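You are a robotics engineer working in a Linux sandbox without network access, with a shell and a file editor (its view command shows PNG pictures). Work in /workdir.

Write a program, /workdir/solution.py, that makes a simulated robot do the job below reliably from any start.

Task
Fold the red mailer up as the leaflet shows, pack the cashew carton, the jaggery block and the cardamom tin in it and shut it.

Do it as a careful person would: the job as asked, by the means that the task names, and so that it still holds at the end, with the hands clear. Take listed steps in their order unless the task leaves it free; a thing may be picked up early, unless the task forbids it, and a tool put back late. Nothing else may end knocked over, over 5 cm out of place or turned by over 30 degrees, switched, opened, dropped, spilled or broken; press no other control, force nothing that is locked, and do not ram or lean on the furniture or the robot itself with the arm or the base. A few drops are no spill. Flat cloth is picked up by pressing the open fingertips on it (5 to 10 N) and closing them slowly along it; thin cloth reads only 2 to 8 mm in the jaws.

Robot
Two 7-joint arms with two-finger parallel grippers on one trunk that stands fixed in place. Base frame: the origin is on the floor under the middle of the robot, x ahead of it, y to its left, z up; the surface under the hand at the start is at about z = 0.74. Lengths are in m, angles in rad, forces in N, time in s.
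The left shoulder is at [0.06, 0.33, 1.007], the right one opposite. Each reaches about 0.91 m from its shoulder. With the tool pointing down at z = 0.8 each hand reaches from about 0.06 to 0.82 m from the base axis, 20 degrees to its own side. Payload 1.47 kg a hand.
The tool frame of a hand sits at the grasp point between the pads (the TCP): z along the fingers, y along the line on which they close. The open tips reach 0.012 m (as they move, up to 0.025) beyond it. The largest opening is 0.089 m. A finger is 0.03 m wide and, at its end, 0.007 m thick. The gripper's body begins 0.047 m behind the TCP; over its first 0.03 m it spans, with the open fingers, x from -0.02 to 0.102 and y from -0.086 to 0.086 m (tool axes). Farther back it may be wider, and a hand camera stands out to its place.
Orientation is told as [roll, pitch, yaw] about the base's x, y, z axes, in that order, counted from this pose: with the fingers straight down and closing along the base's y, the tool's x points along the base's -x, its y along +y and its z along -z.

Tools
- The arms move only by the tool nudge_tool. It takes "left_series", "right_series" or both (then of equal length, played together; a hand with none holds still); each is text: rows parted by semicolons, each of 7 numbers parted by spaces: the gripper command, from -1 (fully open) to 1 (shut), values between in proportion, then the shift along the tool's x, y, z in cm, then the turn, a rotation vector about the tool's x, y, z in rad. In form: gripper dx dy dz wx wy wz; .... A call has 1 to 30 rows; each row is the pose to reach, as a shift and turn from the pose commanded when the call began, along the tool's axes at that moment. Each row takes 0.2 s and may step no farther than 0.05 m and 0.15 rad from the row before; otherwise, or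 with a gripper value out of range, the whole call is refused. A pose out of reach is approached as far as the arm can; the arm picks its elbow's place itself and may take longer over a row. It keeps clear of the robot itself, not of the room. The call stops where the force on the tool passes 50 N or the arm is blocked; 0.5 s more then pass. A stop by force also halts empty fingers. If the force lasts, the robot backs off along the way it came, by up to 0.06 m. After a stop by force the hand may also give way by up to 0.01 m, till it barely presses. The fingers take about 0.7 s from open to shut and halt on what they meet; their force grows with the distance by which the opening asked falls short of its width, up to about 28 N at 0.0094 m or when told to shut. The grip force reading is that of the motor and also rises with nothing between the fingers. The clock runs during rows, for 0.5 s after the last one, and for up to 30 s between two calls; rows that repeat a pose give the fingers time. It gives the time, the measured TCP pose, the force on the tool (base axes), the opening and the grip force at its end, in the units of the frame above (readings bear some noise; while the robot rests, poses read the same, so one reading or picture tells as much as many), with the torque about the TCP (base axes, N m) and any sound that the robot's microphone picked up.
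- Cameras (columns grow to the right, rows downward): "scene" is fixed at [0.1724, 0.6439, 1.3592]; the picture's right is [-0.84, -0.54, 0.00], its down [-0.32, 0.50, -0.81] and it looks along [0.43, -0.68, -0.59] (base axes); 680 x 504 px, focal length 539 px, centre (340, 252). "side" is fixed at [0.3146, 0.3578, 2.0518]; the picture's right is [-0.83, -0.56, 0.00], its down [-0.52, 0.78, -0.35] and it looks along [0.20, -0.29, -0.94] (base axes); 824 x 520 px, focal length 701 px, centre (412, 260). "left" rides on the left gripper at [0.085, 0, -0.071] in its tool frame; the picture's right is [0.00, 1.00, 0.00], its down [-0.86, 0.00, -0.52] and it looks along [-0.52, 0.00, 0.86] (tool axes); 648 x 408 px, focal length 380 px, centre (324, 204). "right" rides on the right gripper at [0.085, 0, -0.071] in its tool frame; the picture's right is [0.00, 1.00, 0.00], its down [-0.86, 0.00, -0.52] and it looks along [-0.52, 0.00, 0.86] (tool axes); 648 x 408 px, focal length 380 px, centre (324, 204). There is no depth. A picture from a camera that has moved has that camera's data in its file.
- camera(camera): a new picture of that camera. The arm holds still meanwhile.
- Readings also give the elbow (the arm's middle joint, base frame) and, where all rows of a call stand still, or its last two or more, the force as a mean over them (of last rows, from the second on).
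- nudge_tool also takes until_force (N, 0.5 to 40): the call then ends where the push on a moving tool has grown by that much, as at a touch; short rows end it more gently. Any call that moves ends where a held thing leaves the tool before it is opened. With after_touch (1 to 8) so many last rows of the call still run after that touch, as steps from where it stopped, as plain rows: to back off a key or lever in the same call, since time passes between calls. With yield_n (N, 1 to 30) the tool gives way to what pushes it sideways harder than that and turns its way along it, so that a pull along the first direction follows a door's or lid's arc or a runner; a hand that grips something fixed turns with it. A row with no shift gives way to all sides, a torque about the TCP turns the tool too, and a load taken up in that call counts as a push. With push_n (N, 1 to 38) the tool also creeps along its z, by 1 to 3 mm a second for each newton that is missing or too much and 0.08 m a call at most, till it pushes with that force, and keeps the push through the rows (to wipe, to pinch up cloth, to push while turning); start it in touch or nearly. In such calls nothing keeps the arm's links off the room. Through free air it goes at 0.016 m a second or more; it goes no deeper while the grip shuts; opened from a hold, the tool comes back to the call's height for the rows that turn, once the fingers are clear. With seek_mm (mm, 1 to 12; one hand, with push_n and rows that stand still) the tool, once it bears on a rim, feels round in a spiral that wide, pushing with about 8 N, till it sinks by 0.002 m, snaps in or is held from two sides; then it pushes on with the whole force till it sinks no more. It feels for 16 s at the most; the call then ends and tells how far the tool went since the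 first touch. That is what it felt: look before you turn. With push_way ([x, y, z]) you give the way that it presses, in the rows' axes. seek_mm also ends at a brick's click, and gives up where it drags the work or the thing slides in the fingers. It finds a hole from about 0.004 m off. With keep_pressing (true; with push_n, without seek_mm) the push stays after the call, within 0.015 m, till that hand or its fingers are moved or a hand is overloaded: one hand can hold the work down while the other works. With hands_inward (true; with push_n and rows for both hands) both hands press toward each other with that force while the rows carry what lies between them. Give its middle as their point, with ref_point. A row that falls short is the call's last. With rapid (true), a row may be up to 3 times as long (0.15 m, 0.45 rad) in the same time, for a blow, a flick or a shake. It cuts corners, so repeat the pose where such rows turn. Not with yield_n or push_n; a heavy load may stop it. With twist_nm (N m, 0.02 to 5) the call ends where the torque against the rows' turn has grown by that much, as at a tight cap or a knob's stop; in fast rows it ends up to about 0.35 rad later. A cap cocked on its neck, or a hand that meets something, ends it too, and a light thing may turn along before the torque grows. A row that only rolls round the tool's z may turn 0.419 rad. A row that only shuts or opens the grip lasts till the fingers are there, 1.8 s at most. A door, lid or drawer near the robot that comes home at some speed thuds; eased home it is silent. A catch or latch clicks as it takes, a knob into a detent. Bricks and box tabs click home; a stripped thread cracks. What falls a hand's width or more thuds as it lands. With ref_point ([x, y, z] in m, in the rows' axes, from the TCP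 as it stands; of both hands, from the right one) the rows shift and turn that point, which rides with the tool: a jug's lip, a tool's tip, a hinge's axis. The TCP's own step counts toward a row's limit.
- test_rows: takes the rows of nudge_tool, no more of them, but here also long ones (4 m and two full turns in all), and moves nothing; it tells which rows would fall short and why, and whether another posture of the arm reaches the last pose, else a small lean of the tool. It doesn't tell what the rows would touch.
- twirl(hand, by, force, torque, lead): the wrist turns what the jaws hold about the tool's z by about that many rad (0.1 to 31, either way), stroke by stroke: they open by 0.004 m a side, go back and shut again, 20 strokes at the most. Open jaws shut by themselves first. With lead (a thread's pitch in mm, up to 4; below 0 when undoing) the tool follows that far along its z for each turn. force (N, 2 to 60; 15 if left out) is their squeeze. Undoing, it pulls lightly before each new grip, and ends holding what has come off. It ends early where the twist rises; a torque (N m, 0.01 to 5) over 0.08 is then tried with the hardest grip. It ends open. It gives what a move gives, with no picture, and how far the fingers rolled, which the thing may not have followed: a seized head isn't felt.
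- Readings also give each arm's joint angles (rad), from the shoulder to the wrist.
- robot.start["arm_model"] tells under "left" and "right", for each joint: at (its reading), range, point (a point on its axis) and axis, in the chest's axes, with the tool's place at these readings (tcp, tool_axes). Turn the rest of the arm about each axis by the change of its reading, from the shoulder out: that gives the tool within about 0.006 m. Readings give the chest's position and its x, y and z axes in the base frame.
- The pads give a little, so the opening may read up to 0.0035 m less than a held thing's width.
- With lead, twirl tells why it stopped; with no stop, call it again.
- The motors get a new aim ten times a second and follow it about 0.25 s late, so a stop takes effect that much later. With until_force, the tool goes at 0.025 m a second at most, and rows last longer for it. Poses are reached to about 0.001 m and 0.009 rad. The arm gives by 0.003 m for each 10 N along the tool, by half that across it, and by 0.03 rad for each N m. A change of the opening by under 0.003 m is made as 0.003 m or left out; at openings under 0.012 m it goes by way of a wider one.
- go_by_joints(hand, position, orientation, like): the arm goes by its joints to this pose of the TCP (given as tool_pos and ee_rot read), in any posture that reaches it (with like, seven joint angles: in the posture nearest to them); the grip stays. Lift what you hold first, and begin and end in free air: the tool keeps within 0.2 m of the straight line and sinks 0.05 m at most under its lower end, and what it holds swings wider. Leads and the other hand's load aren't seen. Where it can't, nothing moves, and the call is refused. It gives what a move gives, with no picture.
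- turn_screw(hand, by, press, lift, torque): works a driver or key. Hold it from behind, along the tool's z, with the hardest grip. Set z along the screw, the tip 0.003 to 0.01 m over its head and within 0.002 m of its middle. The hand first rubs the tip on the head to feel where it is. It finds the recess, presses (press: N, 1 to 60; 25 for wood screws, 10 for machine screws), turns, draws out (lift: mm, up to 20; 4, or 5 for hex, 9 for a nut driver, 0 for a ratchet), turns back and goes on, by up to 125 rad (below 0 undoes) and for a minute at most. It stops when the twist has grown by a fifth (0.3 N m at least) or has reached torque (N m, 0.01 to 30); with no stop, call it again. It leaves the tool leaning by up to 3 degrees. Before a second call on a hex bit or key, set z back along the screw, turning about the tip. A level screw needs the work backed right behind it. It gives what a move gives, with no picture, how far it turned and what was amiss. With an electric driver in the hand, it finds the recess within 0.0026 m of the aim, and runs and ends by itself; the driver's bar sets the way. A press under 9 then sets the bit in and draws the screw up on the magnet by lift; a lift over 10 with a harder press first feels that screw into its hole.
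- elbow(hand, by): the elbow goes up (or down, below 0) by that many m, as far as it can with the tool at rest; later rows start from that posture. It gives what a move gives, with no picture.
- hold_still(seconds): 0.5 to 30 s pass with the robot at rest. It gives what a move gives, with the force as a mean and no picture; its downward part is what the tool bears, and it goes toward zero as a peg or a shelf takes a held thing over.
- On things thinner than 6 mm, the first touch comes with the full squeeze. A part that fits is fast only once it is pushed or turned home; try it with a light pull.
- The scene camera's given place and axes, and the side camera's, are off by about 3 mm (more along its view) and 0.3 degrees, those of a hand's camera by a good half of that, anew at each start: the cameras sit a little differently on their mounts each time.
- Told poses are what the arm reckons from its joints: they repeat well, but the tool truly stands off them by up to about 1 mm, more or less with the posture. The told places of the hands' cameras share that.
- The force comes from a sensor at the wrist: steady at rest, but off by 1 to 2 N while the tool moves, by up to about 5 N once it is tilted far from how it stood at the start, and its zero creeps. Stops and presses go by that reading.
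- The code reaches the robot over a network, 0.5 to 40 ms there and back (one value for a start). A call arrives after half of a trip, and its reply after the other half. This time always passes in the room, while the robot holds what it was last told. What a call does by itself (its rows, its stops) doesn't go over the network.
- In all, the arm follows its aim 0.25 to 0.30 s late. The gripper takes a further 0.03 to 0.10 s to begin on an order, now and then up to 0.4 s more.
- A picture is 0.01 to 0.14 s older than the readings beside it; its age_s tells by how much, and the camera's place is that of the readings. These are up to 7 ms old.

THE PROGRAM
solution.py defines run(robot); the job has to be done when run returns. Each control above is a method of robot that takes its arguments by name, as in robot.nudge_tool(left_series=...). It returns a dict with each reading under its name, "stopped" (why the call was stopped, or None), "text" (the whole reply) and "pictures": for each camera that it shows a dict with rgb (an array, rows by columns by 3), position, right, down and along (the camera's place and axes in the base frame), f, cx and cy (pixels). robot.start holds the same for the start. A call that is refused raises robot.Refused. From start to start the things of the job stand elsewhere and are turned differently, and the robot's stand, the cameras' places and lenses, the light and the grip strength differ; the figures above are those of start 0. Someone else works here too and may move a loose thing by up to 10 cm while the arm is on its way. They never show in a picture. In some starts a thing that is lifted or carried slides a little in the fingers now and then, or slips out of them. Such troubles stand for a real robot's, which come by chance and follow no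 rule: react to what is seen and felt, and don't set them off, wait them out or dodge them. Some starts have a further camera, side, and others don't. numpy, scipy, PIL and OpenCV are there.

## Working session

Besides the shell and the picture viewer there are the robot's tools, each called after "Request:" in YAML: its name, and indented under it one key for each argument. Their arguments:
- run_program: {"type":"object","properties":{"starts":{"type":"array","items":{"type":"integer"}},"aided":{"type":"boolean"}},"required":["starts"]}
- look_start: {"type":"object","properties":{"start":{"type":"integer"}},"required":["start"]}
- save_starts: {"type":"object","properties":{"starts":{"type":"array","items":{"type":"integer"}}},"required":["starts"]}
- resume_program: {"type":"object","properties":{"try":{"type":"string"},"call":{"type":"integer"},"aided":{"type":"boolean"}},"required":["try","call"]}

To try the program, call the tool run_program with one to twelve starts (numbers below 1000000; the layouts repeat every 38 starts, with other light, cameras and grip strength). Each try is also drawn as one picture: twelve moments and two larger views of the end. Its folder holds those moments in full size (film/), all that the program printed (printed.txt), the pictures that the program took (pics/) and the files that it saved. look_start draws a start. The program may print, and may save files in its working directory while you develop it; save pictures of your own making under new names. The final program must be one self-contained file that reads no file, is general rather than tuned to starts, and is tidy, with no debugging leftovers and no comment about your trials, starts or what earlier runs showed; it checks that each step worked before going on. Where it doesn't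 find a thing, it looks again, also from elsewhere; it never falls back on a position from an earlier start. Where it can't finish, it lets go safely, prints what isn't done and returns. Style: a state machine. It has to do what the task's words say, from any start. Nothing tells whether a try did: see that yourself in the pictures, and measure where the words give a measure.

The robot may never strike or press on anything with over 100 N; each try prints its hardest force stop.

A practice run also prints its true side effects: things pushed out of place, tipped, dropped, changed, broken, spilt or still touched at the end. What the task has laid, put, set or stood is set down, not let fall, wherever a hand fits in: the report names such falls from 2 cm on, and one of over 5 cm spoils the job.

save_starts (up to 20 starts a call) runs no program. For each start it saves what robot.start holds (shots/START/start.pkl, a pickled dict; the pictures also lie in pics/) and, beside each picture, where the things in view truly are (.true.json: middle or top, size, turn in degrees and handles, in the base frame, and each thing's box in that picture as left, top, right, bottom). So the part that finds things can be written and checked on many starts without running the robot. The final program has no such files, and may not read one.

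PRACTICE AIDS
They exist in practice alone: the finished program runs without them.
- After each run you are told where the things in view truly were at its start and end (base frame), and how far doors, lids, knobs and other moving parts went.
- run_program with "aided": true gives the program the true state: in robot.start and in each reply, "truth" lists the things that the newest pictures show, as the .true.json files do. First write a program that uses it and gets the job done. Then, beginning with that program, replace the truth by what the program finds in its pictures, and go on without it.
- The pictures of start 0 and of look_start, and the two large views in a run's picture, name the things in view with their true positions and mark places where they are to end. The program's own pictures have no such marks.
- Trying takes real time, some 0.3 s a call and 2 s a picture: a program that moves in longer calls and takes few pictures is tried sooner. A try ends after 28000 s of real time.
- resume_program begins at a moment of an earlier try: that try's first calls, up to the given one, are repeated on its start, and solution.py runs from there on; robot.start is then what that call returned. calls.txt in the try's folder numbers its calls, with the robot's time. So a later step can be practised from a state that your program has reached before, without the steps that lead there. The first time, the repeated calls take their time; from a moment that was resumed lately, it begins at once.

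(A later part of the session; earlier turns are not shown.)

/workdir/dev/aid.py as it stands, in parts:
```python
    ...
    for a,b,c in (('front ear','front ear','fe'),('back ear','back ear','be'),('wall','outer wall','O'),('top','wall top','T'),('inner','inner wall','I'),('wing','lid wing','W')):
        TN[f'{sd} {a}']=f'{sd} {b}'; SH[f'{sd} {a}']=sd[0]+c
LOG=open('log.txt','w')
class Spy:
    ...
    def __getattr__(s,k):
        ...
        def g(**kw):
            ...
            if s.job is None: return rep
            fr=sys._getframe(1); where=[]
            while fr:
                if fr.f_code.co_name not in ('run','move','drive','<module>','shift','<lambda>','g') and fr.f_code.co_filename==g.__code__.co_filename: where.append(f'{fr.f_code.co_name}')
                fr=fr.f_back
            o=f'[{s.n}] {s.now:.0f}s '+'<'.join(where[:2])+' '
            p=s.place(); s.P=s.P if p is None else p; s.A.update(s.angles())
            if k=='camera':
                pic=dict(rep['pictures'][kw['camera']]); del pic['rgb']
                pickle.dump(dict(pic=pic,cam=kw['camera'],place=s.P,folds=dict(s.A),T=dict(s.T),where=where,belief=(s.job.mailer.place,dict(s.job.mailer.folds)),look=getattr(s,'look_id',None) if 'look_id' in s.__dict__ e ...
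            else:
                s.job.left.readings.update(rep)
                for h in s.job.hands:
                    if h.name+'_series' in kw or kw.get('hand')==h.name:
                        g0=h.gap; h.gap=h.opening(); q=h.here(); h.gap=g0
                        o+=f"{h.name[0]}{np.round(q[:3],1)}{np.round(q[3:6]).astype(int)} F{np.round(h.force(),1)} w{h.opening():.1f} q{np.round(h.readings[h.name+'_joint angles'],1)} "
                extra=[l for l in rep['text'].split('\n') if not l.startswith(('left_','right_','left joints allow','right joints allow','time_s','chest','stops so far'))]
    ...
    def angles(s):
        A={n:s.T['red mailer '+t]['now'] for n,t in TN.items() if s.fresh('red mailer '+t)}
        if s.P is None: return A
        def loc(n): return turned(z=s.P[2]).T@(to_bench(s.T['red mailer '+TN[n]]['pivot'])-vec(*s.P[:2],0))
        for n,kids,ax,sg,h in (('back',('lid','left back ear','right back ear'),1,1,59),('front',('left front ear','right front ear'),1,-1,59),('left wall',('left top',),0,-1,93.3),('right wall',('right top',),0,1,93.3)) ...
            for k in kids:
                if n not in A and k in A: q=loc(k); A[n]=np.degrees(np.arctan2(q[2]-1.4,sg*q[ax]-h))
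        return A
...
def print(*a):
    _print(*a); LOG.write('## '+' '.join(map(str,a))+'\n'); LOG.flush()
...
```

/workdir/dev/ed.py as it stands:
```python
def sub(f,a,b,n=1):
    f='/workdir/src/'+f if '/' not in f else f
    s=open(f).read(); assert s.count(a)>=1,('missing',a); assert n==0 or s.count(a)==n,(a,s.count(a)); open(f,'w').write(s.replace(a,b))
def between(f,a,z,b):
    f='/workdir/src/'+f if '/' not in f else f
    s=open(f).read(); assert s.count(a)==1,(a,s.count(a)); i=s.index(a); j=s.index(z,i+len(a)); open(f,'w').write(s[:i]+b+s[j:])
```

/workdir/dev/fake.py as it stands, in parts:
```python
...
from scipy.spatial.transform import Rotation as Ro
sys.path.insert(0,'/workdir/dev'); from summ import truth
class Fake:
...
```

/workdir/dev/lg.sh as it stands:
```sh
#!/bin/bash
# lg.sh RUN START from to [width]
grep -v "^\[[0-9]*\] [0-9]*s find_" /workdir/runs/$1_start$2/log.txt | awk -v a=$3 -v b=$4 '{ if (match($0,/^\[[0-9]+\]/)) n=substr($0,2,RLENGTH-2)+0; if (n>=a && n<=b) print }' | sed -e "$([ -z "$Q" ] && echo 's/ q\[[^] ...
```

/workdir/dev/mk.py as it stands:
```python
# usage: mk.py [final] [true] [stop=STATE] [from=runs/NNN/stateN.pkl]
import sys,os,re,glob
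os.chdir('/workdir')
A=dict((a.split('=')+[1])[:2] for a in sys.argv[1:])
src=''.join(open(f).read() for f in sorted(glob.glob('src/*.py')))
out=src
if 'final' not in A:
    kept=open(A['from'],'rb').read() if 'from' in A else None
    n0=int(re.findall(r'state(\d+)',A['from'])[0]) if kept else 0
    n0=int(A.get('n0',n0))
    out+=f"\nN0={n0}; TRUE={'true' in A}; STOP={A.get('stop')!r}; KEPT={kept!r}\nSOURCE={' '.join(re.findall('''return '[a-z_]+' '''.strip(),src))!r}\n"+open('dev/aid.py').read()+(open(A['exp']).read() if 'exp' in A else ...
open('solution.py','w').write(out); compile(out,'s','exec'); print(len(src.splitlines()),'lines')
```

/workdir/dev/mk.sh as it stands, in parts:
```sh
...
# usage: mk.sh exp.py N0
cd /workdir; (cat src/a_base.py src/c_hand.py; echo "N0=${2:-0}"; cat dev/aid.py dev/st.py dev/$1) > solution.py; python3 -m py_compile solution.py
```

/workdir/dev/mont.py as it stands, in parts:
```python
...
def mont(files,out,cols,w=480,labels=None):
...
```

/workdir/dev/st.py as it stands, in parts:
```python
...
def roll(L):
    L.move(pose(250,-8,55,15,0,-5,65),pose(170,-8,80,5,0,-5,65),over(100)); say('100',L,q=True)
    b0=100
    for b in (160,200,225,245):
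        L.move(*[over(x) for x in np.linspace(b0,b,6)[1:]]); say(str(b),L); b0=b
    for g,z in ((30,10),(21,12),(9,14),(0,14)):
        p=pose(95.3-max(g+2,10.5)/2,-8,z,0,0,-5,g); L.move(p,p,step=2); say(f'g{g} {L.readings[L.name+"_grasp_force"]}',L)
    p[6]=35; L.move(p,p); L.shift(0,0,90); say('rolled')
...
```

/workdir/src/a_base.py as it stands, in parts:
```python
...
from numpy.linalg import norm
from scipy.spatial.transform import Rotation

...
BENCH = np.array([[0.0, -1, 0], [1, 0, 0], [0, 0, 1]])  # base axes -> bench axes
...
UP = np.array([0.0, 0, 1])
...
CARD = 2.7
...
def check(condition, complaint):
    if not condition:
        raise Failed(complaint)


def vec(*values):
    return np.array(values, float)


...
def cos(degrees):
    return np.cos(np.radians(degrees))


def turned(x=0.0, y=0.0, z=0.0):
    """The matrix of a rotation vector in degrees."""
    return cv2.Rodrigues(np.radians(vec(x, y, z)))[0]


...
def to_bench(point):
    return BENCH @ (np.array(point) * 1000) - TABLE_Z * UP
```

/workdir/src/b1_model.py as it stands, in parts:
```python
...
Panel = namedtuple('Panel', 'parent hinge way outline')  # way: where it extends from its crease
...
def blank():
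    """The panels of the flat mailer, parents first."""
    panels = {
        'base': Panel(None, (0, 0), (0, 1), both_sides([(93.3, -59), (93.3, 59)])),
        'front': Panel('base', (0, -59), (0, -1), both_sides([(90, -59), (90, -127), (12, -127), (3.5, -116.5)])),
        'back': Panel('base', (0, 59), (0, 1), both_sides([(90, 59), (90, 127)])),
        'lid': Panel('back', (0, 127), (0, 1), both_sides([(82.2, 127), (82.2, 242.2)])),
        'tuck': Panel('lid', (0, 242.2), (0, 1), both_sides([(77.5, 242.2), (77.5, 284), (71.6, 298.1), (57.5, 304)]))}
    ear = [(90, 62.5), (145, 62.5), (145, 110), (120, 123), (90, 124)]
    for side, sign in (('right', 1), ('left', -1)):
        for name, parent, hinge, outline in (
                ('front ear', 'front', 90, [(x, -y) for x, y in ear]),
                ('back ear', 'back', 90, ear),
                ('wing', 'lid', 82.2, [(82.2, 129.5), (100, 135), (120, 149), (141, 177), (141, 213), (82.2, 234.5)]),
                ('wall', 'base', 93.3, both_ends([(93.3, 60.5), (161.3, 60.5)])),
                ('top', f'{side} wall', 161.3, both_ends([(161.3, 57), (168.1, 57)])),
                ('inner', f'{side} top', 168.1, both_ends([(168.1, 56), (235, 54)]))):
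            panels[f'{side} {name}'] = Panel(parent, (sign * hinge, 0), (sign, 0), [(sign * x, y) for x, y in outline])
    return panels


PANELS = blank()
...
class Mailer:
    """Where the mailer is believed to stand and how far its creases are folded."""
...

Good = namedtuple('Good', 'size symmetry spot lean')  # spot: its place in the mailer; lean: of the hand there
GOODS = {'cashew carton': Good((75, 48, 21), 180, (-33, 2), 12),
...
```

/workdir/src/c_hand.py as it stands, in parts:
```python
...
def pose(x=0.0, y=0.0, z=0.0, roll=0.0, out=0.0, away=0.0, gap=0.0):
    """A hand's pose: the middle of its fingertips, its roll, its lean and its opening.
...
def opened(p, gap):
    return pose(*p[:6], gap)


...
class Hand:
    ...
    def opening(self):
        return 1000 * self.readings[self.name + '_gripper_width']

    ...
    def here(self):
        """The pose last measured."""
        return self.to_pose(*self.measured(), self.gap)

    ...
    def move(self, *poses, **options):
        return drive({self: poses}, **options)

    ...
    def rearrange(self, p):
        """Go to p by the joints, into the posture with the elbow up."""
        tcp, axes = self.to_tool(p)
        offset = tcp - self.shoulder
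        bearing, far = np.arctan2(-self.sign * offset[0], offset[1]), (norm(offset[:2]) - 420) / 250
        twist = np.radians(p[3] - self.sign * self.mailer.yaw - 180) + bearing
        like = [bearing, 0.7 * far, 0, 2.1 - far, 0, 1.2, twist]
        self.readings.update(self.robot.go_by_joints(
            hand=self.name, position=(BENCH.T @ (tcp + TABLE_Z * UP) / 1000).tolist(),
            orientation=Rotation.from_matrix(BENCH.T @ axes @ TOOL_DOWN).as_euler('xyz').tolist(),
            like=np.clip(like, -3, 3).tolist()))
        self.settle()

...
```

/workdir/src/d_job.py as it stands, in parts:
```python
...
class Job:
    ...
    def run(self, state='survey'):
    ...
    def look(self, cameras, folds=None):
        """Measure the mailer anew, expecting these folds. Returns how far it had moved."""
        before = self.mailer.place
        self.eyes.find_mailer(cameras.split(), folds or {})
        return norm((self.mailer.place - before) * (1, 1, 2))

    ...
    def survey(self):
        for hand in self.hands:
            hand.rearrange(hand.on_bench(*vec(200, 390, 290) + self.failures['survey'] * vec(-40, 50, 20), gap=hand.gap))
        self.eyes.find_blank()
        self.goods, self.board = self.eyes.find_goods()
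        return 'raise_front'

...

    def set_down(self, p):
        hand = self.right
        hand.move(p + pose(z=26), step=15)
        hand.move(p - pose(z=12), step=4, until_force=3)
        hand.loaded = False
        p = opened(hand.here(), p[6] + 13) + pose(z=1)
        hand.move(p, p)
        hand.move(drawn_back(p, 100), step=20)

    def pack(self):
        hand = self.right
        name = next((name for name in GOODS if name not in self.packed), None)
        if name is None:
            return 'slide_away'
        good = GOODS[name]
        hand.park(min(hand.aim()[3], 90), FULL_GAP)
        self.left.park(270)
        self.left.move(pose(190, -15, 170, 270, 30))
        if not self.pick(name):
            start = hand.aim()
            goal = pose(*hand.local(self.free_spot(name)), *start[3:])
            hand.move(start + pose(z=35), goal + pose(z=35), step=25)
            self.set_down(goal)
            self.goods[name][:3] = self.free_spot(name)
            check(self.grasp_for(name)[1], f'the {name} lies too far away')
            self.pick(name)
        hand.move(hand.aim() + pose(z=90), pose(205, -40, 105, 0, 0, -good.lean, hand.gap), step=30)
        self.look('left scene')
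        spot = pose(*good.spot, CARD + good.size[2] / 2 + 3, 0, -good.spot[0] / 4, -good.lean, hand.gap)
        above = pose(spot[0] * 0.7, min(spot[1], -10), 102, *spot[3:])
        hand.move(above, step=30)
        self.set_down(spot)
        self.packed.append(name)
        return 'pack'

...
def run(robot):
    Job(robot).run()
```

```bash
cd /workdir && Q=1 dev/lg.sh 052 24 268 336 300 | grep -v "park<\|pick<" | sed 's/<pack//; s/<fold_lid//; s/q\[[^ ]* [^ ]* [^ ]* [^ ]* /q[/g'
```

```text
[268] 486s set_down r[33.5 -20.5 42.4][-1 -8 -12] F[0.1 0.4 -1.2] w48.0 q[-0.3 0.8 -2.1] jag[33 -23 47]-0
[269] 488s set_down r[32.6 -20.9 12.6][-1 -8 -12] F[0.3 0.4 0.] w48.0 q[-0.3 0.8 -2.1] TOUCH m[-1 0 0] jag[32 -22 17]-0
[270] 490s set_down r[32.2 -21.3 13.8][-1 -8 -12] F[-0.7 0.7 1.3] w56.4 q[-0.3 0.8 -2.1] m[-1 0 0] cas[-36 -2 13]-0 jag[33 -23 13]-0
[271] 491s set_down r[18.6 -41.8 109.5][-1 -8 -12] F[0.1 0.2 -0.8] w56.4 q[-0.3 1. -2.1]
## >> pack [271] 491s
[276] 499s pack l[191.2 -15.8 169.5][270 30 0] F[0.5 -0.5 0.7] w0.0 q[0.4 1.1 1.2]
[282] 508s pack r[205.4 -40.4 106.8][0 0 -25] F[0.1 0.5 -0.5] w46.8 q[-0.7 0.4 -2.]
[285] 510s pack r[24.2 -10. 103.8][0 -8 -25] F[0.5 0.4 -0.9] w46.8 q[-0.7 0.9 -1.8]
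[286] 512s set_down r[34.1 31.1 43.3][0 -8 -25] F[-0.1 0.3 -0.6] w46.8 q[-0.8 0.8 -1.8] car[34 30 47]-31
[287] 514s set_down r[33.4 30.9 13.][0 -8 -25] F[0. 0.4 -0.1] w46.8 q[-0.8 0.7 -1.7] TOUCH car[33 30 16]-31
[288] 515s set_down r[33.5 31.2 13.7][0 -8 -25] F[-0.3 -0.1 0.4] w55.5 q[-0.8 0.7 -1.7] car[34 31 13]-30
[289] 517s set_down r[20.3 -11.4 103.][0 -8 -25] F[0. 0.5 -0.6] w55.2 q[-0.7 0.9 -1.8]
## >> pack [289] 517s
## >> slide_away [289] 517s
[292] 522s hold_right_wall<slide_away r[91.2 -7.8 99.1][0 0 -20] F[0.6 0.6 -0.7] w39.9 q[-0.5 0.6 -2.]
[293] 525s pinch<hold_right_wall r[89. -7.8 37.][0 0 -20] F[0.8 0.1 -0.1] w9.6 q[-0.6 0.4 -1.9] m[-2 -1 1]
[294] 527s carry<slide_away r[95.4 75.3 37.][0 0 -20] F[1.4 -1. 1.4] w9.6 q[-0.5 0.5 -2.1] m[4 82 1] cas[-32 -8 14]3
[295] 529s release<slide_away r[88.7 -31.9 103.2][0 0 -20] F[0.2 0.4 -0.5] w29.7 q[-0.5 0.6 -2.1] m[-2 -1 1]
## >> fold_lid [295] 529s
[301] 544s both l[176.2 45.8 175.5][90 15 0] F[0.1 -1. 0.7] w60.3 q[0.5 1.1 -1.9] r[174.3 46.2 174.9][90 15 0] F[0.3 0.3 -0.6] w60.0 q[0.3 1.1 -1.3] m[-2 -1 1]
[305] 546s both l[125.2 57.7 146.][90 15 0] F[-0.9 -0.7 0.6] w2.7 q[0.6 1.1 -1.8] r[123.6 58.2 144.4][90 15 0] F[-1.9 -0.2 -0.2] w2.7 q[0.2 1.1 -1.3] m[0 -1 0] L=-0
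[306] 550s both l[78.1 16.8 147.4][187 -2 -13] F[-2.4 -1.6 4.7] w3.3 q[0.1 0.7 0.4] r[76.7 17.5 146.3][187 -2 -12] F[-1.4 0.2 1.5] w3.3 q[0.1 1. 0.7] m[0 -3 0] jag[33 -24 14]-0 rW=97 lW=96
[307] 552s both l[78.6 -20. 108.7][187 -2 -48] F[-1.1 -1.4 4.6] w3.3 q[-2.1 0.3 2.4] r[76.8 -19.1 108.8][187 -2 -47] F[-0.3 -1.9 2.6] w3.3 q[-0.4 0.1 1.5] m[-1 0 0] cas[-32 -11 13]3 jag[33 -26 13]-0 car[34 28 13]-30 L=33
[308] 556s off_wing r[190.6 -30.4 169.6][180 0 -5] F[0. 0.2 -0.7] w0.0 q[0.2 1. 0.3] m[-2 1 1] rW=87
[311] 561s fold_lid r[122.4 -32.4 199.2][235 90 0] F[0.6 -0.1 -0.1] w50.4 q[1.8 1.7 0.] m[-2 1 1]
[312] 564s fold_lid r[51.7 -31.2 200.3][235 90 0] F[-0.2 1.3 2.4] w2.7 q[1.9 1.6 0.1] m[-2 1 0]
[313] 567s off_wing l[191.7 -31.2 170.5][180 0 -5] F[-0.1 -1.2 0.6] w0.0 q[-0.5 1. 0.4] m[-1 1 0] lW=87
[316] 573s back_up_mailer l[1.8 100.3 44.9][180 42 20] F[0.1 -1. 0.8] w0.0 q[-0.3 1.3 0.3] m[-1 1 0]
[317] 575s back_up_mailer l[1.9 75.3 44.3][180 42 20] F[0.5 0. 0.8] w0.0 q[-0.3 1.2 0.3] m[-1 1 0]
[318] 580s fold_lid r[52.2 -54.9 100.3][120 90 0] F[0.2 -3. -0.3] w3.3 q[2. 1.7 -2.1] m[-1 1 0] L=52 K=96
[319] 585s wait m[-1 1 0]
[320] 587s fold_lid r[51.7 -56.1 155.3][174 90 0] F[0.1 -0.9 1.3] w3.3 q[1.9 1.6 -1.1] m[-1 0 0] L=37 K=59
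[321] 588s release r[111.6 -56.1 153.8][174 90 0] F[0.4 -0. -0.1] w22.8 q[1.8 1.7 -1.1] m[-1 0 1] jag[33 -28 13]-1
[322] 591s fold_lid r[110. -24.4 204.1][130 45 0] F[0.3 0.5 -0.3] w54.3 q[1.1 1.1 -1.2] m[-1 0 0]
## >> shut_lid [322] 591s
[323] 593s shut_lid r[14.3 -19.6 204.7][90 25 0] F[0.6 0.3 -0.1] w54.3 q[0.8 1.1 -1.4] m[-1 0 1] K=55
[324] 594s shut_lid r[13.6 -30. 151.4][90 25 0] F[0.4 -0.3 0.8] w59.7 q[0.9 1. -1.5] m[-2 0 0] K=70
[325] 596s shut_lid r[13.9 -23.2 131.8][90 25 -5] F[-0.7 -2. 1.3] w54.9 q[0.9 0.8 -1.5] m[-2 0 0] jag[33 -26 13]1 L=43 K=91
[326] 597s shut_lid r[14.3 -19.9 122.5][90 25 -12] F[1.1 -2.4 4.4] w46.8 q[0.9 0.6 -1.6] m[-2 0 1] L=46 K=108
[327] 600s shut_lid r[14.2 -22.3 107.8][90 25 -12] F[-0.6 -0.4 1.2] w48.3 q[0.9 0.6 -1.6] LEFTTOOL m[-2 0 0] L=56 K=113
[328] 600s shut_lid r[13.7 -21.3 107.][90 25 -12] F[0.9 -2.4 4.] w48.0 q[0.9 0.6 -1.6] m[-2 1 1]
[329] 602s shut_lid r[14.4 -26. 101.][90 25 -7] F[1.3 -1.6 6.6] w48.0 q[0.9 0.7 -1.6] m[-2 0 1] L=64 K=109
[330] 604s shut_lid r[14.8 -51.1 90.8][90 25 12] F[0.4 1.1 1.8] w44.4 q[0.9 1.2 -1.5] m[-1 -16 0] cas[-33 -13 13]2 jag[34 -29 13]0 car[35 26 13]-30 L=82 K=97
[331] 607s touch<shut_lid r[13.5 -47.6 76.][90 25 11] F[0.4 3.9 9.] w45.3 q[0.9 1.1 -1.5] m[-1 -16 0] L=91 K=88
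[332] 608s shut_lid r[13.8 -51.9 147.7][90 25 12] F[0.3 0.3 0.] w44.1 q[0.8 1.3 -1.4] m[-1 -16 0]
[333] 612s shut_lid l[124.6 -15.7 150.5][270 25 0] F[0.1 -1.5 0.4] w0.0 q[0.2 0.9 1.5] r[100.2 -69.7 199.8][0 0 -8] F[-0.2 0.2 -0.3] w0.0 q[0.1 1. -2.6] m[-1 -16 0]
## The mailer is folded, packed and shut.
## end F=89 B=92 lfe=90 lbe=90 lO=90 rfe=90 rbe=90 rO=89 rT=82 rI=97 L=91 rW=89 lT=84 lI=95 lW=89 K=88
```

View /workdir/runs/052_start24/film.png

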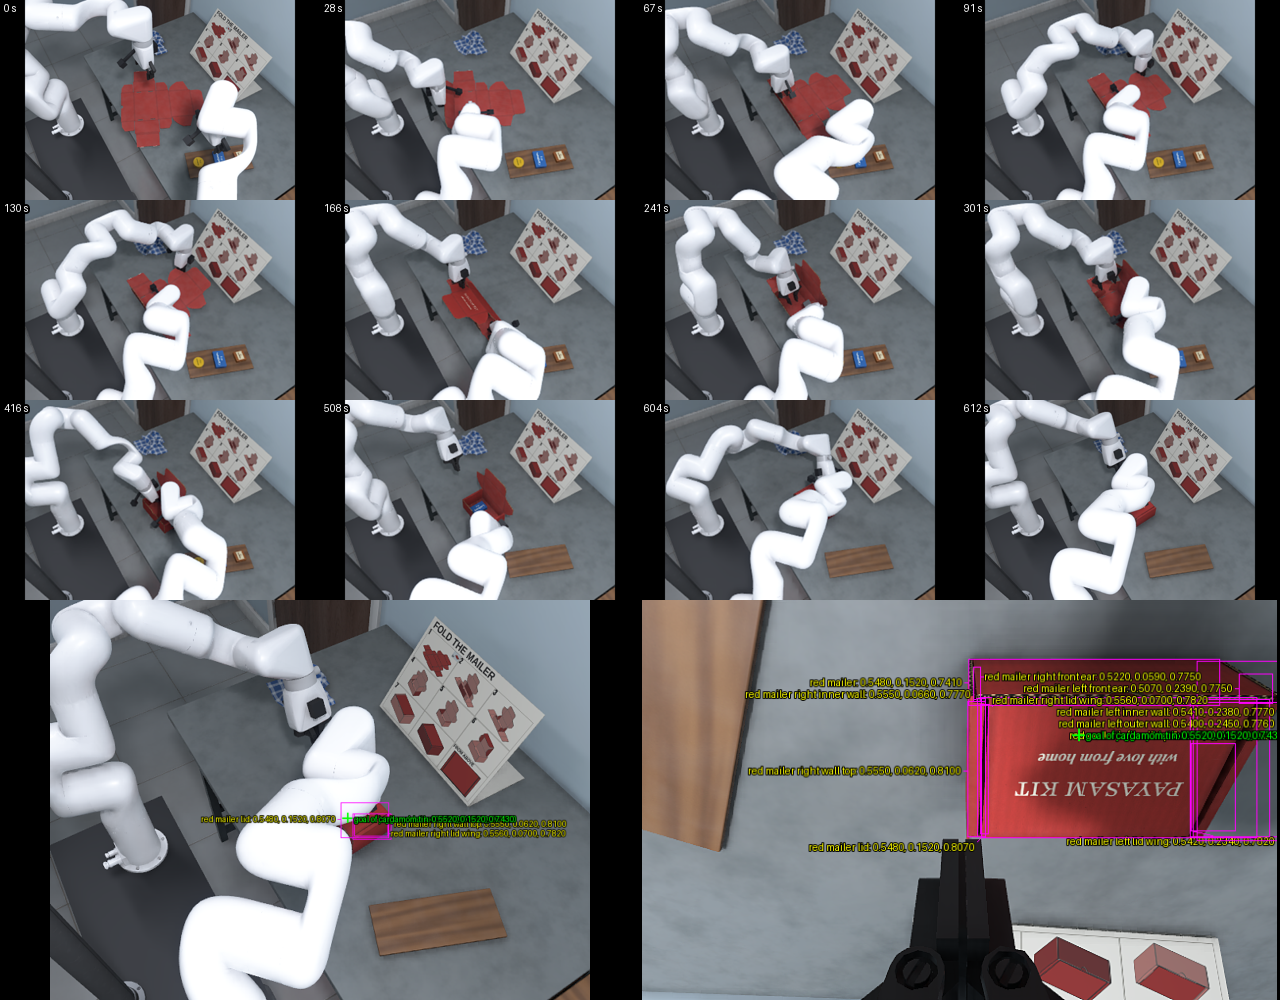

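```bash
cd /workdir && cat > /tmp/e.py <<'EOF'
import sys; sys.path.insert(0,'/workdir/dev')
from ed import *
J='d_job.py'
between('b1_model.py',"Good = named","BOARD =",'''# spot: where it is set down in the mailer; slide: how far it is then slid to the back; lean: of the hand there
Good = namedtuple('Good', 'size symmetry spot slide lean')
GOODS = {'cashew carton': Good((75, 48, 21), 180, (-33, 2), 10, 13),
         'jaggery block': Good((48, 48, 21), 90, (33, 20), 11, 22),
         'cardamom tin': Good((47, 47, 20), 15, (33, -24), 10, 12)}
''')
sub(J,"def set_down(self, p):","def set_down(self, p, slide=0):")
sub(J,"""        hand.loaded = False
        p = opened(hand.here(), p[6] + 13) + pose(z=1)
        hand.move(p, p)
""","""        hand.loaded = False
        p = hand.here() + pose(0, slide, 1)
        hand.move(p, step=4)
        p = opened(p, hand.opening() + 9)
        hand.move(p, p)
""")
sub(J,"self.set_down(spot)","self.set_down(spot, good.slide)")
EOF
python3 /tmp/e.py && python3 dev/mk.py true && cat dev/mont.py && python3 dev/mont.py /tmp/m.png 3 520 runs/049_start9/pics/{279,297,326,473}_right.png runs/049_start9/pics/{478,460}_left.png $(ls runs/049_start34/pics/*_right.png | tail -8 | head -3) $(ls runs/049_start24/pics/*_right.png | tail -8 | head -3)
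```

```text
1017 lines
import sys,cv2,numpy as np
def mont(files,out,cols,w=480,labels=None):
    ims=[]
    for i,f in enumerate(files):
        im=cv2.imread(f) if isinstance(f,str) else f
        h=int(w*0.72)
        sc=min(w/im.shape[1],h/im.shape[0])
        im=cv2.resize(im,None,fx=sc,fy=sc,interpolation=cv2.INTER_AREA if sc<1 else cv2.INTER_CUBIC)
        c=np.zeros((h,w,3),np.uint8); c[:im.shape[0],:im.shape[1]]=im[:h,:w]
        cv2.putText(c,labels[i] if labels else (f[-24:] if isinstance(f,str) else str(i)),(3,14),0,0.45,(0,255,255),1)
        ims.append(c)
    while len(ims)%cols: ims.append(np.zeros_like(ims[0]))
    cv2.imwrite(out,np.vstack([np.hstack(ims[i:i+cols]) for i in range(0,len(ims),cols)]))
if __name__=='__main__':
    mont(sys.argv[4:],sys.argv[1],int(sys.argv[2]),int(sys.argv[3]))
```

View /tmp/m.png

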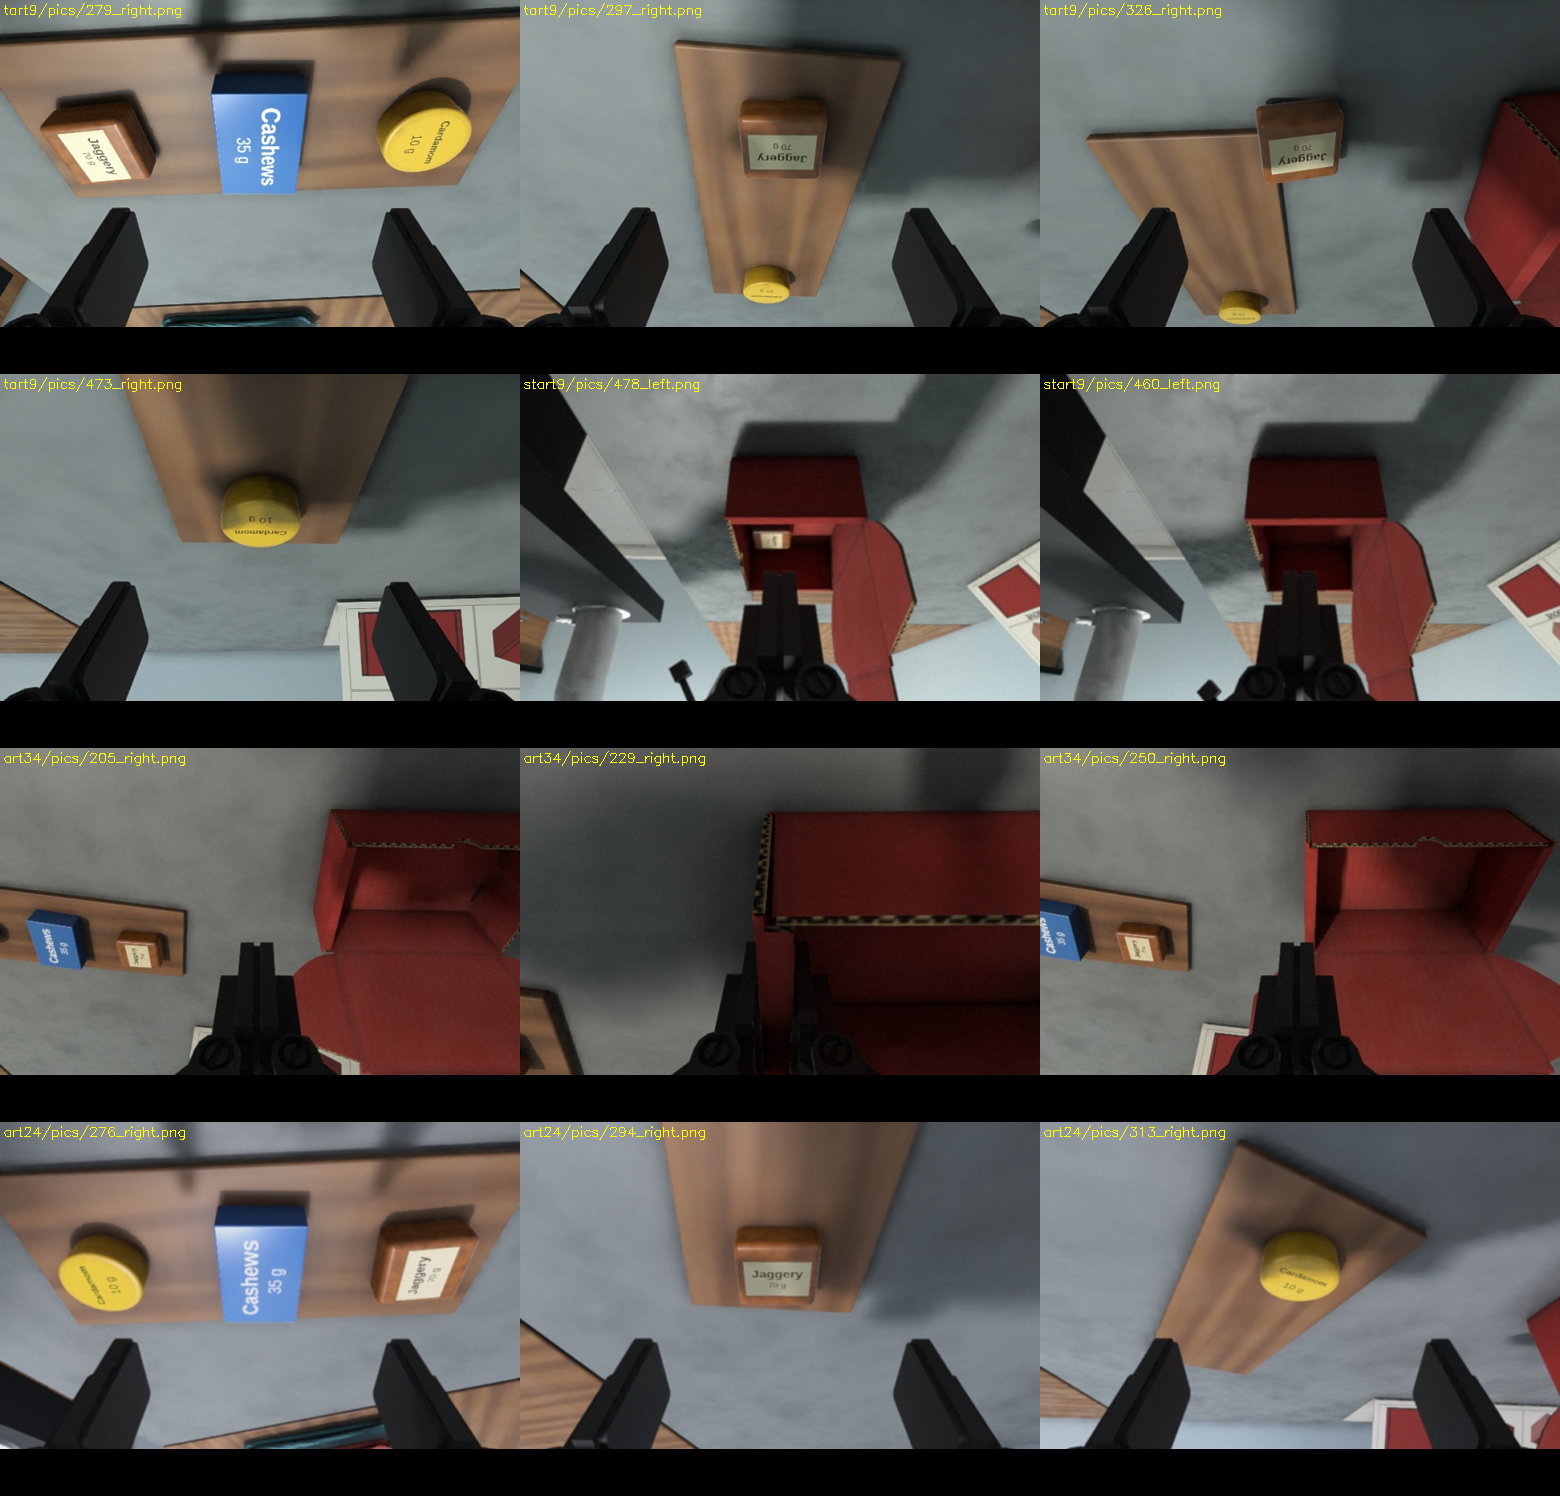

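```bash
cd /workdir && cat runs/049_start9/pics/279_right.json | tr -d ' \n' | cut -c1-500; echo; cat > src/b2_eyes.py <<'EOF'


# ---------------------------------------------------------------- pictures

CAMERAS = {'left': 1.8, 'right': 1.8, 'scene': 4.0, 'side': 4.0}  # how many mm each may be off on its mount
BEARINGS = 16


def unit(vectors):
    return vectors / norm(vectors, axis=-1, keepdims=True)


def dots(a, b):
    return np.einsum('...i,...i', a, b)


def bearing(ways):
    return np.arctan2(ways[..., 1], ways[..., 0]) / (2 * np.pi) * BEARINGS


class View:
    """A picture, balanced so that the table is grey, and its camera's place over the bench."""

    def __init__(self, camera, picture):
        self.camera, self.focal = camera, picture['f']
        self.centre = vec(picture['cx'], picture['cy']) - 0.5
        axes = BENCH @ np.transpose([picture[key] for key in ('right', 'down', 'along')])
        self.told = self.eye, self.axes = to_bench(picture['position']), Rotation.from_matrix(axes).as_matrix()
        rgb = cv2.GaussianBlur(np.asarray(picture['rgb'], np.float32), (0, 0), 0.9)
        grey = np.median(rgb[(rgb.min(2) > 0.7 * rgb.max(2) + 4) & (rgb.max(2) < 235)], axis=0)
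        self.rgb = rgb * np.nan_to_num(grey.mean() / grey, nan=1)

    def mount(self, error):
        eye, axes = self.told
        self.eye, self.axes = eye + axes @ error[:3], axes @ turned(*error[3:])

    def pixels(self, points):
        ahead = (points - self.eye) @ self.axes
        return self.centre + self.focal * ahead[..., :2] / np.maximum(ahead[..., 2:], 1)

    def rays(self, pixels):
        return unit(np.column_stack([pixels - self.centre, np.full(len(pixels), self.focal)])) @ self.axes.T

    def tint(self, weights):
        """A mix of the colours as a share of the brightness."""
        return self.rgb @ np.float32(weights) / (self.rgb.sum(2) + 25)


def read(image, pixels, outside=0):
    """The values of an image at these pixels."""
    column, row = np.moveaxis(np.rint(pixels).astype(int), -1, 0)
    within = (column >= 0) & (column < image.shape[1]) & (row >= 0) & (row < image.shape[0])
    return np.where(within, image[row * within, column * within], outside)


class RedEdges:
    """Where red ends in a view; for each pixel and bearing, the nearest such edge that faces that way."""

    def __init__(self, view):
        def across(image, distance):
            return map_coordinates(image, (pixels + distance * ways).T[::-1], order=1, mode='nearest')

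        strength, share = view.rgb @ np.float32([1, -2, 1]), view.tint([1, -2, 1])
        slope = np.dstack([cv2.Sobel(strength, -1, 1, 0), cv2.Sobel(strength, -1, 0, 1)]) / 8
        steepness = norm(slope, axis=2)
        rows, columns = np.nonzero(steepness > 1.5)
        pixels, ways = np.column_stack([columns, rows]), -unit(slope[rows, columns])
        before, at, after = (across(steepness, distance) for distance in (-1, 0, 1))
        inside, outside = across(share, -2), np.minimum(across(share, 1.7), across(share, 3))
        keep = (at > before) & (at >= after) & (inside > 0.14) & (outside < 0.7 * inside - 0.02)
        before, at, after, ways = before[keep], at[keep], after[keep], ways[keep]
        self.view, self.red = view, share > 0.17
        self.pixels = np.vstack([pixels[keep] + ways * ((after - before) / (4 * at - 2 * before - 2 * after))[:, None], (1e7, 1e7)])
        self.nearest = np.full((BEARINGS, *share.shape), -1, np.int32)
        for sector, nearest in enumerate(self.nearest):
            members = np.flatnonzero(cos((bearing(ways) - sector) * 360 / BEARINGS) > cos(28))
            if len(members):
                nearest[rows[keep][members], columns[keep][members]] = members
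                nearest[:] = nearest[tuple(distance_transform_edt(nearest < 0, return_distances=False, return_indices=True))]

    def match(self, points, ways):
        """For outline points that face these ways: the nearest edges, how many pixels off they are, and if red lies there."""
        pixels = self.view.pixels(points)
        sectors = np.rint(bearing(ways @ self.view.axes)).astype(int) % BEARINGS
        cells = read(np.arange(self.red.size).reshape(self.red.shape), pixels, -1)
        edges = self.pixels[np.where(cells < 0, -1, self.nearest.reshape(BEARINGS, -1)[sectors, cells])]
        return edges, norm(edges - pixels, axis=-1), self.red.ravel()[cells] & (cells >= 0)

    def agreement(self, points, ways, slack):
        """How much of an outline lies within `slack` mm of an edge, less what runs through plain red."""
        _, off, red = self.match(points, ways)
        scale = self.view.focal / norm(points - self.view.eye, axis=-1)
        close = np.maximum(1 - (off / (1 + slack * scale)) ** 2, 0)
        return ((close - 0.6 * (red & (close == 0))) * np.minimum(scale, 1)).sum(-1)


# ---------------------------------------------------------------- finding the mailer

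def outline_samples():
    """Points round every panel of the flat mailer: their panels, places, outward ways and whether the card is cut there."""
    samples = []
    for index, panel in enumerate(PANELS.values()):
        corners = np.array(panel.outline, np.float32)
        winding = np.sign(cv2.contourArea(corners, True))
        for a, b in zip(corners, np.roll(corners, -1, 0)):
            way, count = winding * unit(vec(b[1] - a[1], a[0] - b[0], 0)), int(norm(b - a) / 7) + 1
            samples += [(index, vec(*a + (b - a) * (i + 0.5) / count, 0), way) for i in range(count)]
    owners, points, ways = map(np.array, zip(*samples))
    beyond = points + ways + UP
    return owners, points, ways, (beyond @ BOUNDS).max(2).min(0) > 0


BOUNDS = np.array([np.resize(ConvexHull(panel.outline).equations, (6, 3)).T for panel in PANELS.values()])
OWNERS, OUTLINE, OUTWARD, CUT = outline_samples()


class Shape:
    """The mailer in space, for its place (x, y, yaw) followed by all its folds."""

    def __init__(self, values):
        frames = {None: (turned(z=values[2]), vec(*values[:2], CARD / 2))}
        self.twists = [vec(1, 0, 0, 0, 0, 0), vec(0, 1, 0, 0, 0, 0), twist(frames[None][1], UP)]
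        moved_by = {None: np.arange(len(values)) < 3}
        for index, (name, panel) in enumerate(PANELS.items(), 3):
            axes, origin = frames[panel.parent]
            hinge, axis = vec(*panel.hinge, 0), vec(panel.way[1], -panel.way[0], 0)
            folded = axes @ turned(*axis * values[index])
            frames[name] = folded, origin + (axes - folded) @ hinge
            self.twists.append(twist(origin + axes @ hinge, axes @ axis))
            moved_by[name] = moved_by[panel.parent] | (np.arange(len(values)) == index)
        self.axes, self.origins = (np.array([frames[name][part] for name in PANELS]) for part in (0, 1))
        self.moved_by = np.array([moved_by[name] for name in PANELS])

    def crossings(self, eye, points, margin):
        """For each panel and point: at what share of the way from the eye the panel lies, or infinity."""
        starts, rays = (eye - self.origins)[:, None] @ self.axes, (points - eye) @ self.axes
        shares = -starts[..., 2] / (rays[..., 2] + 1e-9)
        met = ((starts + shares[..., None] * rays + UP) @ BOUNDS).max(2) < margin
        return np.where(met & (shares > 0), shares, np.inf)

    def outline(self, view):
        """Where red should end in a view: the points, their outward ways square to the sight line, and their panels."""
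        axes = self.axes[OWNERS]
        points, outward = dots(axes, OUTLINE[:, None]) + self.origins[OWNERS], dots(axes, OUTWARD[:, None])
        sight = unit(view.eye - points)
        face = axes[..., 2] * np.sign(dots(axes[..., 2], sight))[:, None]
        points += face * CARD / 2
        frontal, edge_on = dots(face, sight), dots(outward, sight)
        ways = unit(outward * frontal[:, None] - face * edge_on[:, None])
        covers = self.crossings(view.eye, points - 2 * outward, 1.5) < 1
        striped = CUT & (edge_on * CARD * view.focal > 1.6 * norm(view.eye - points, axis=1))
        clear = np.isinf(self.crossings(view.eye, points + 3 * ways, 1)).all(0)
        seen = ~covers.any(0) & (striped | clear) & (frontal > 0.08)
        return points[seen], ways[seen], OWNERS[seen]


def twist(point, axis):
    """The motion of space for one degree about an axis through a point."""
    return np.radians(np.r_[np.cross(point, axis), axis])


class Eyes:
    """Finds the mailer and the goods, and learns on the way how the cameras sit on their mounts."""

    def __init__(self, robot, mailer):
        self.robot, self.mailer = robot, mailer
        self.mounts = np.zeros((len(CAMERAS), 6))
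        self.certainty = np.diag(np.outer(list(CAMERAS.values()), [1, 1, 1.4, 0.1, 0.1, 0.1]).ravel() ** -2)

    def views(self, cameras):
        views = [View(camera, self.robot.camera(camera=camera)['pictures'][camera])
                 for camera in cameras if camera != 'side' or camera in self.robot.start['pictures']]
        return self.mounted(views, self.mounts)

    @staticmethod
    def mounted(views, mounts):
        for view in views:
            view.mount(mounts[list(CAMERAS).index(view.camera)])
        return views

    def agreement(self, edges, values, slack):
        shape = Shape(values)
        return sum(seen.agreement(*shape.outline(seen.view)[:2], slack) for seen in edges)

    def search(self, edges, values, reach, turn):
        """The best few places for the mailer's shape within this reach and turn."""
        shape, pace = Shape(values), 10
        outlines = [[part[::2] for part in shape.outline(seen.view)[:2]] for seen in edges]
        origin, grid = vec(*values[:2], 0), np.arange(-reach, reach + 1, pace)
        shifts = np.stack(np.meshgrid(grid, grid, 0), -1).reshape(-1, 1, 3)
        places, scores = [], []
        for yaw in range(-turn, turn + 1, 5):
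            axes = turned(z=yaw).T
            scores += [sum(seen.agreement((points - origin) @ axes + origin + shifts, ways @ axes, 1.3 * pace)
                           for seen, (points, ways) in zip(edges, outlines))]
            places += [values[:3] + shifts[:, 0] + yaw * UP]
        places, scores = np.vstack(places), np.hstack(scores)
        for _ in range(3):
            place = places[scores.argmax()]
            scores[norm((places - place) * (1, 1, 2), axis=1) < 25] = -np.inf
            yield np.r_[place, values[3:]]

    def refine(self, edges, values, expected, spreads, slacks):
        """Fit the values and the cameras' mounts to the edges. Also returns what is then certain of the mounts."""
        count, values, mounts = len(values), values.copy(), self.mounts.copy()
        prior = block_diag(np.diag(spreads ** -2), self.certainty)
        for slack in slacks:
            shape = Shape(values)
            matrix, pull = prior.copy(), prior @ np.r_[expected - values, (self.mounts - mounts).ravel()]
            for seen, view in zip(edges, self.mounted([seen.view for seen in edges], mounts)):
                points, ways, owners = shape.outline(view)
                found, off, _ = seen.match(points, ways)
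                distance = norm(points - view.eye, axis=1)
                weights = np.maximum(1 - (off / (1.5 + slack * view.focal / distance)) ** 2, 0) ** 2
                weights /= 2.5 + 4 * (distance / view.focal) ** 2
                lines = np.hstack([ways, np.cross(points, ways)])
                rates = np.zeros((len(points), len(pull)))
                rates[:, :count] = lines @ np.transpose(shape.twists) * shape.moved_by[owners]
                first = count + 6 * list(CAMERAS).index(view.camera)
                rates[:, first:first + 3] = -ways @ view.axes
                rates[:, first + 3:first + 6] = -lines @ np.transpose([twist(view.eye, axis) for axis in view.axes.T])
                matrix += rates.T * weights @ rates
                pull += rates.T * weights @ (distance * dots(view.rays(found), ways))
            change = np.linalg.solve(matrix, pull)
            values += change[:count]
            mounts += change[count:].reshape(-1, 6)
        self.mounted([seen.view for seen in edges], self.mounts)
        return values, mounts, np.linalg.inv(np.linalg.inv(matrix)[count:, count:])

    def find_mailer(self, cameras, folds, reach=120, turn=30):
        """Measure the mailer near where it was. `folds` are those that have changed, with their likely angles."""
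        edges = [RedEdges(view) for view in self.views(cameras)]
        expected = np.r_[self.mailer.place, list({**self.mailer.folds, **folds}.values())]
        spreads = np.r_[500, 500, 500, [15 if name in folds else 0.3 if name == 'base' else 3 for name in PANELS]]
        fits = [self.refine(edges, start, expected, np.r_[spreads[:3], spreads[3:] / 8], (12, 9, 6, 4))[0]
                for start in (expected, *self.search(edges, expected, reach, turn))]
        values = max(fits, key=lambda fit: self.agreement(edges, fit, 5))
        for slack in (5, 3):
            for index in np.flatnonzero([name in folds for name in PANELS]) + 3:
                trials = np.tile(values, (26, 1))
                trials[1:, index] = np.clip(expected[index] + np.linspace(-48, 48, 25), -10, 135)
                values = max(trials, key=lambda trial: self.agreement(edges, trial, slack) - abs(trial - expected)[index] / 8)
            values, mounts, certainty = self.refine(edges, values, expected, spreads, (slack, slack, 3, 2, 1.5))
        self.score = self.agreement(edges, values, 2)
        self.edges = edges
        check(self.score > 25, 'the mailer is not to be seen')
        self.mounts, self.certainty = mounts, certainty
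        self.mailer.place = values[:3]
        self.mailer.folds.update(zip(PANELS, values[3:]))
EOF
cat > /tmp/e.py <<'EOF'
import sys; sys.path.insert(0,'/workdir/dev')
from ed import *
sub('a_base.py',"from scipy.spatial.transform","from scipy.linalg import block_diag\nfrom scipy.ndimage import distance_transform_edt, map_coordinates\nfrom scipy.spatial import ConvexHull\nfrom scipy.spatial.transform")
sub('b1_model.py',"Panel(None, (0, 0), (0, 1),","Panel(None, (0, 59), (0, -1),")
EOF
python3 /tmp/e.py
cat > dev/vis.py <<'EOF'
# offline replay of looks:  vis.py RUNDIR [draw ids...]
import sys,glob,pickle,time,os,types
import numpy as np,cv2
os.chdir('/workdir'); sys.path.insert(0,'dev')
from mont import mont
S=types.ModuleType('S'); sys.modules['S']=S; exec(compile(''.join(open(f).read() for f in sorted(glob.glob('src/*.py'))),'src','exec'),S.__dict__)
np.set_printoptions(precision=1,suppress=True,linewidth=200)
SH={'base':'b','front':'F','back':'B','lid':'L','tuck':'K'}
for sd in ('left','right'):
    for a,c in (('front ear','fe'),('back ear','be'),('wall','O'),('top','T'),('inner','I'),('wing','W')): SH[f'{sd} {a}']=sd[0]+c
def looks(run):
    cams=sorted(glob.glob(f'runs/{run}/cam*.pkl')); pics=sorted([p for p in glob.glob(f'runs/{run}/pics/*.png') if '/000_' not in p],key=lambda p:int(os.path.basename(p).split('_')[0]))
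    out={}
    for c,p in zip(cams,pics):
        d=pickle.load(open(c,'rb')); assert d['cam'] in p,(c,p); d['file']=p
        out.setdefault(d['look'][0],[]).append(d)
    return out
class Bot:
    def __init__(s): s.start={'pictures':{}}
    def set(s,ds): s.ds={d['cam']:d for d in ds}; s.start['pictures']=s.ds
    def camera(s,camera): d=s.ds[camera]; return {'pictures':{camera:dict(d['pic'],rgb=cv2.imread(d['file'])[...,::-1])}}
def draw(eyes,values):
    ims=[]
    for e in eyes.edges:
        v=e.view; im=cv2.resize((255*(np.clip(v.rgb,0,255)/255)**0.7).astype(np.uint8)[...,::-1],None,fx=2,fy=2,interpolation=cv2.INTER_CUBIC)
        for p in e.pixels[:-1]: cv2.circle(im,tuple(np.int32(p*2+1)),0,(255,255,0),-1)
        P,W,O=S.Shape(values).outline(v); _,off,_=e.match(P,W); px=v.pixels(P)
        for p,o in zip(px,off):
            if abs(p).max()<3000: cv2.circle(im,tuple(np.int32(p*2+1)),3,(0,255,0) if o<2.5 else (255,0,255),-1)
        if v.camera in('scene','side'):
            c=np.int32(np.clip(px.mean(0)*2,(350,250),(im.shape[1]-350,im.shape[0]-250))); im=im[c[1]-250:c[1]+250,c[0]-350:c[0]+350]
        ims.append(im)
    return ims
def replay(run,show=(),quiet=False,thr=4):
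    bot=Bot(); M=S.Mailer(); E=S.Eyes(bot,M); ims=[]; labels=[]
    for n,ds in looks(run).items():
        d=ds[-1]
        if len(d['look'])<3: continue
        if show and n>max(show): break
        bot.set(ds); _,cams,folds=d['look'][:3]; t=time.time()
        M.place=d['belief'][0].copy()
        for k,v in d['belief'][1].items():
            if abs(M.folds[k]-v)>25 and k not in folds: M.folds[k]=v; folds=dict(folds,**{k:v})
        try:
            if 'survey' in d['where']: M.place=S.vec(-150,500,0); E.find_mailer(cams,folds,250,180)
            else: E.find_mailer(cams,folds)
        except S.Failed as e: print('FAILED',e)
        err=S.turned(z=M.yaw).T@(M.place-d['place'])
        bad=' '.join(f"{SH[k]}{M.folds[k]:.0f}/{v:.0f}" for k,v in d['folds'].items() if abs(M.folds[k]-v)>thr)
        where=[w for w in d['where'] if w not in('find_mailer','look','find_blank','views')][0]
        if not quiet or bad or abs(err).max()>2: print(f"{run[:3]}/{run[9:]} {n} {where} {''.join(c[0] for c in cams)} e{err} s{E.score:.0f} {time.time()-t:.0f}s {bad}")
        if n in show: k=draw(E,np.r_[M.place,list(M.folds.values())]); ims+=k; labels+=[str(n)]*len(k)
    print(run,'mounts',E.mounts[:2].ravel())
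    if ims: mont(ims,'/tmp/v.png',2 if len(ims)<5 else 3,780 if len(ims)<5 else 600,labels)
if __name__=='__main__':
    A=sys.argv[1:]
    for r in [a for a in A if 'start' in a]: replay(r,[int(a) for a in A if a.isdigit()],'q' in A)
EOF
export OMP_NUM_THREADS=1; timeout 550 python3 dev/vis.py 049_start34
```

```text
{"position":[0.5884,-0.0601,0.8998],"right":[0.9939,-0.1097,0.0015],"down":[-0.0809,-0.7238,0.6853],"along":[-0.0741,-0.6812,-0.7284],"f":379.6,"cx":324.0,"cy":204.0,"age_s":0.046}

049/34 2 survey lrss e[ 0.4 -2.3  0.1] s213 16s 
049/34 8 raise_front lrs e[ 0.3 -0.3  0.1] s186 1s 
049/34 15 raise_front rs e[ 0.2 -0.2  0.1] s169 1s 
049/34 31 raise_front lr e[-0.2  0.1  0.2] s168 1s 
049/34 44 raise_back lrs e[0.  0.3 0.2] s253 1s 
049/34 60 raise_back ls e[-0.1  0.1  0.2] s188 1s 
049/34 72 raise_back ls e[0.1 0.6 0.1] s161 1s 
049/34 85 raise_back ls e[ 0.  -0.1 -0.2] s162 1s 
049/34 102 fold_ears lr e[-1.5 -0.3  0.2] s97 1s 
049/34 123 fold_ears lr e[0.2 0.2 0.3] s103 1s 
049/34 144 raise_right_wall lr e[-0.4  2.  -0.3] s150 1s 
049/34 173 slide_over lr e[-0.8  0.5 -0. ] s162 3s rO85/90 rfe85/90 rbe82/90 rT92/85
049/34 195 raise_left_wall lr e[-1.   0.4 -0.4] s91 1s lO38/81 rfe85/90 rbe82/90 rT92/85
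049/34 215 raise_left_wall lr e[ 0.1 -0.2  0.4] s140 3s lT46/80 lI54/99 rfe85/90 rbe82/90 rT92/84
049/34 230 pack ls e[ 1.8  0.8 -0.2] s111 1s lT85/80 lI104/99 rfe85/90 rbe82/90 rT92/84
049/34 248 pack ls e[ 1.3  0.9 -0.1] s106 1s lT85/80 lI104/99 rfe85/90 rbe82/90 rT92/84
049/34 266 pack ls e[ 0.9  0.6 -0.1] s112 1s lT85/80 lI104/99 rO85/90 rfe85/90 rbe82/90 rT92/84
049/34 294 take_stock ss e[-0.2 -0.1 -0. ] s64 1s L-4/23 lW-0/83 rfe85/90 rbe82/90 rT92/83 rW-1/83
049/34 297 take_stock lr e[-0.3  0.3  0.3] s128 1s F93/89 rfe84/90 rbe82/90 rT91/83
049/34 316 take_stock ss e[-0.3 -0.3 -0.2] s102 1s rfe85/90 rbe82/90 rT91/83
049/34 319 take_stock lr e[-0.2  0.1  0.4] s156 1s rfe84/90 rbe81/90 rT91/83 K-3/1
049_start34 mounts [ 2.6  2.2 -1.2 -0.1  0.1 -0.1  1.2 -0.2  3.8  0.   0.   0.1]
```

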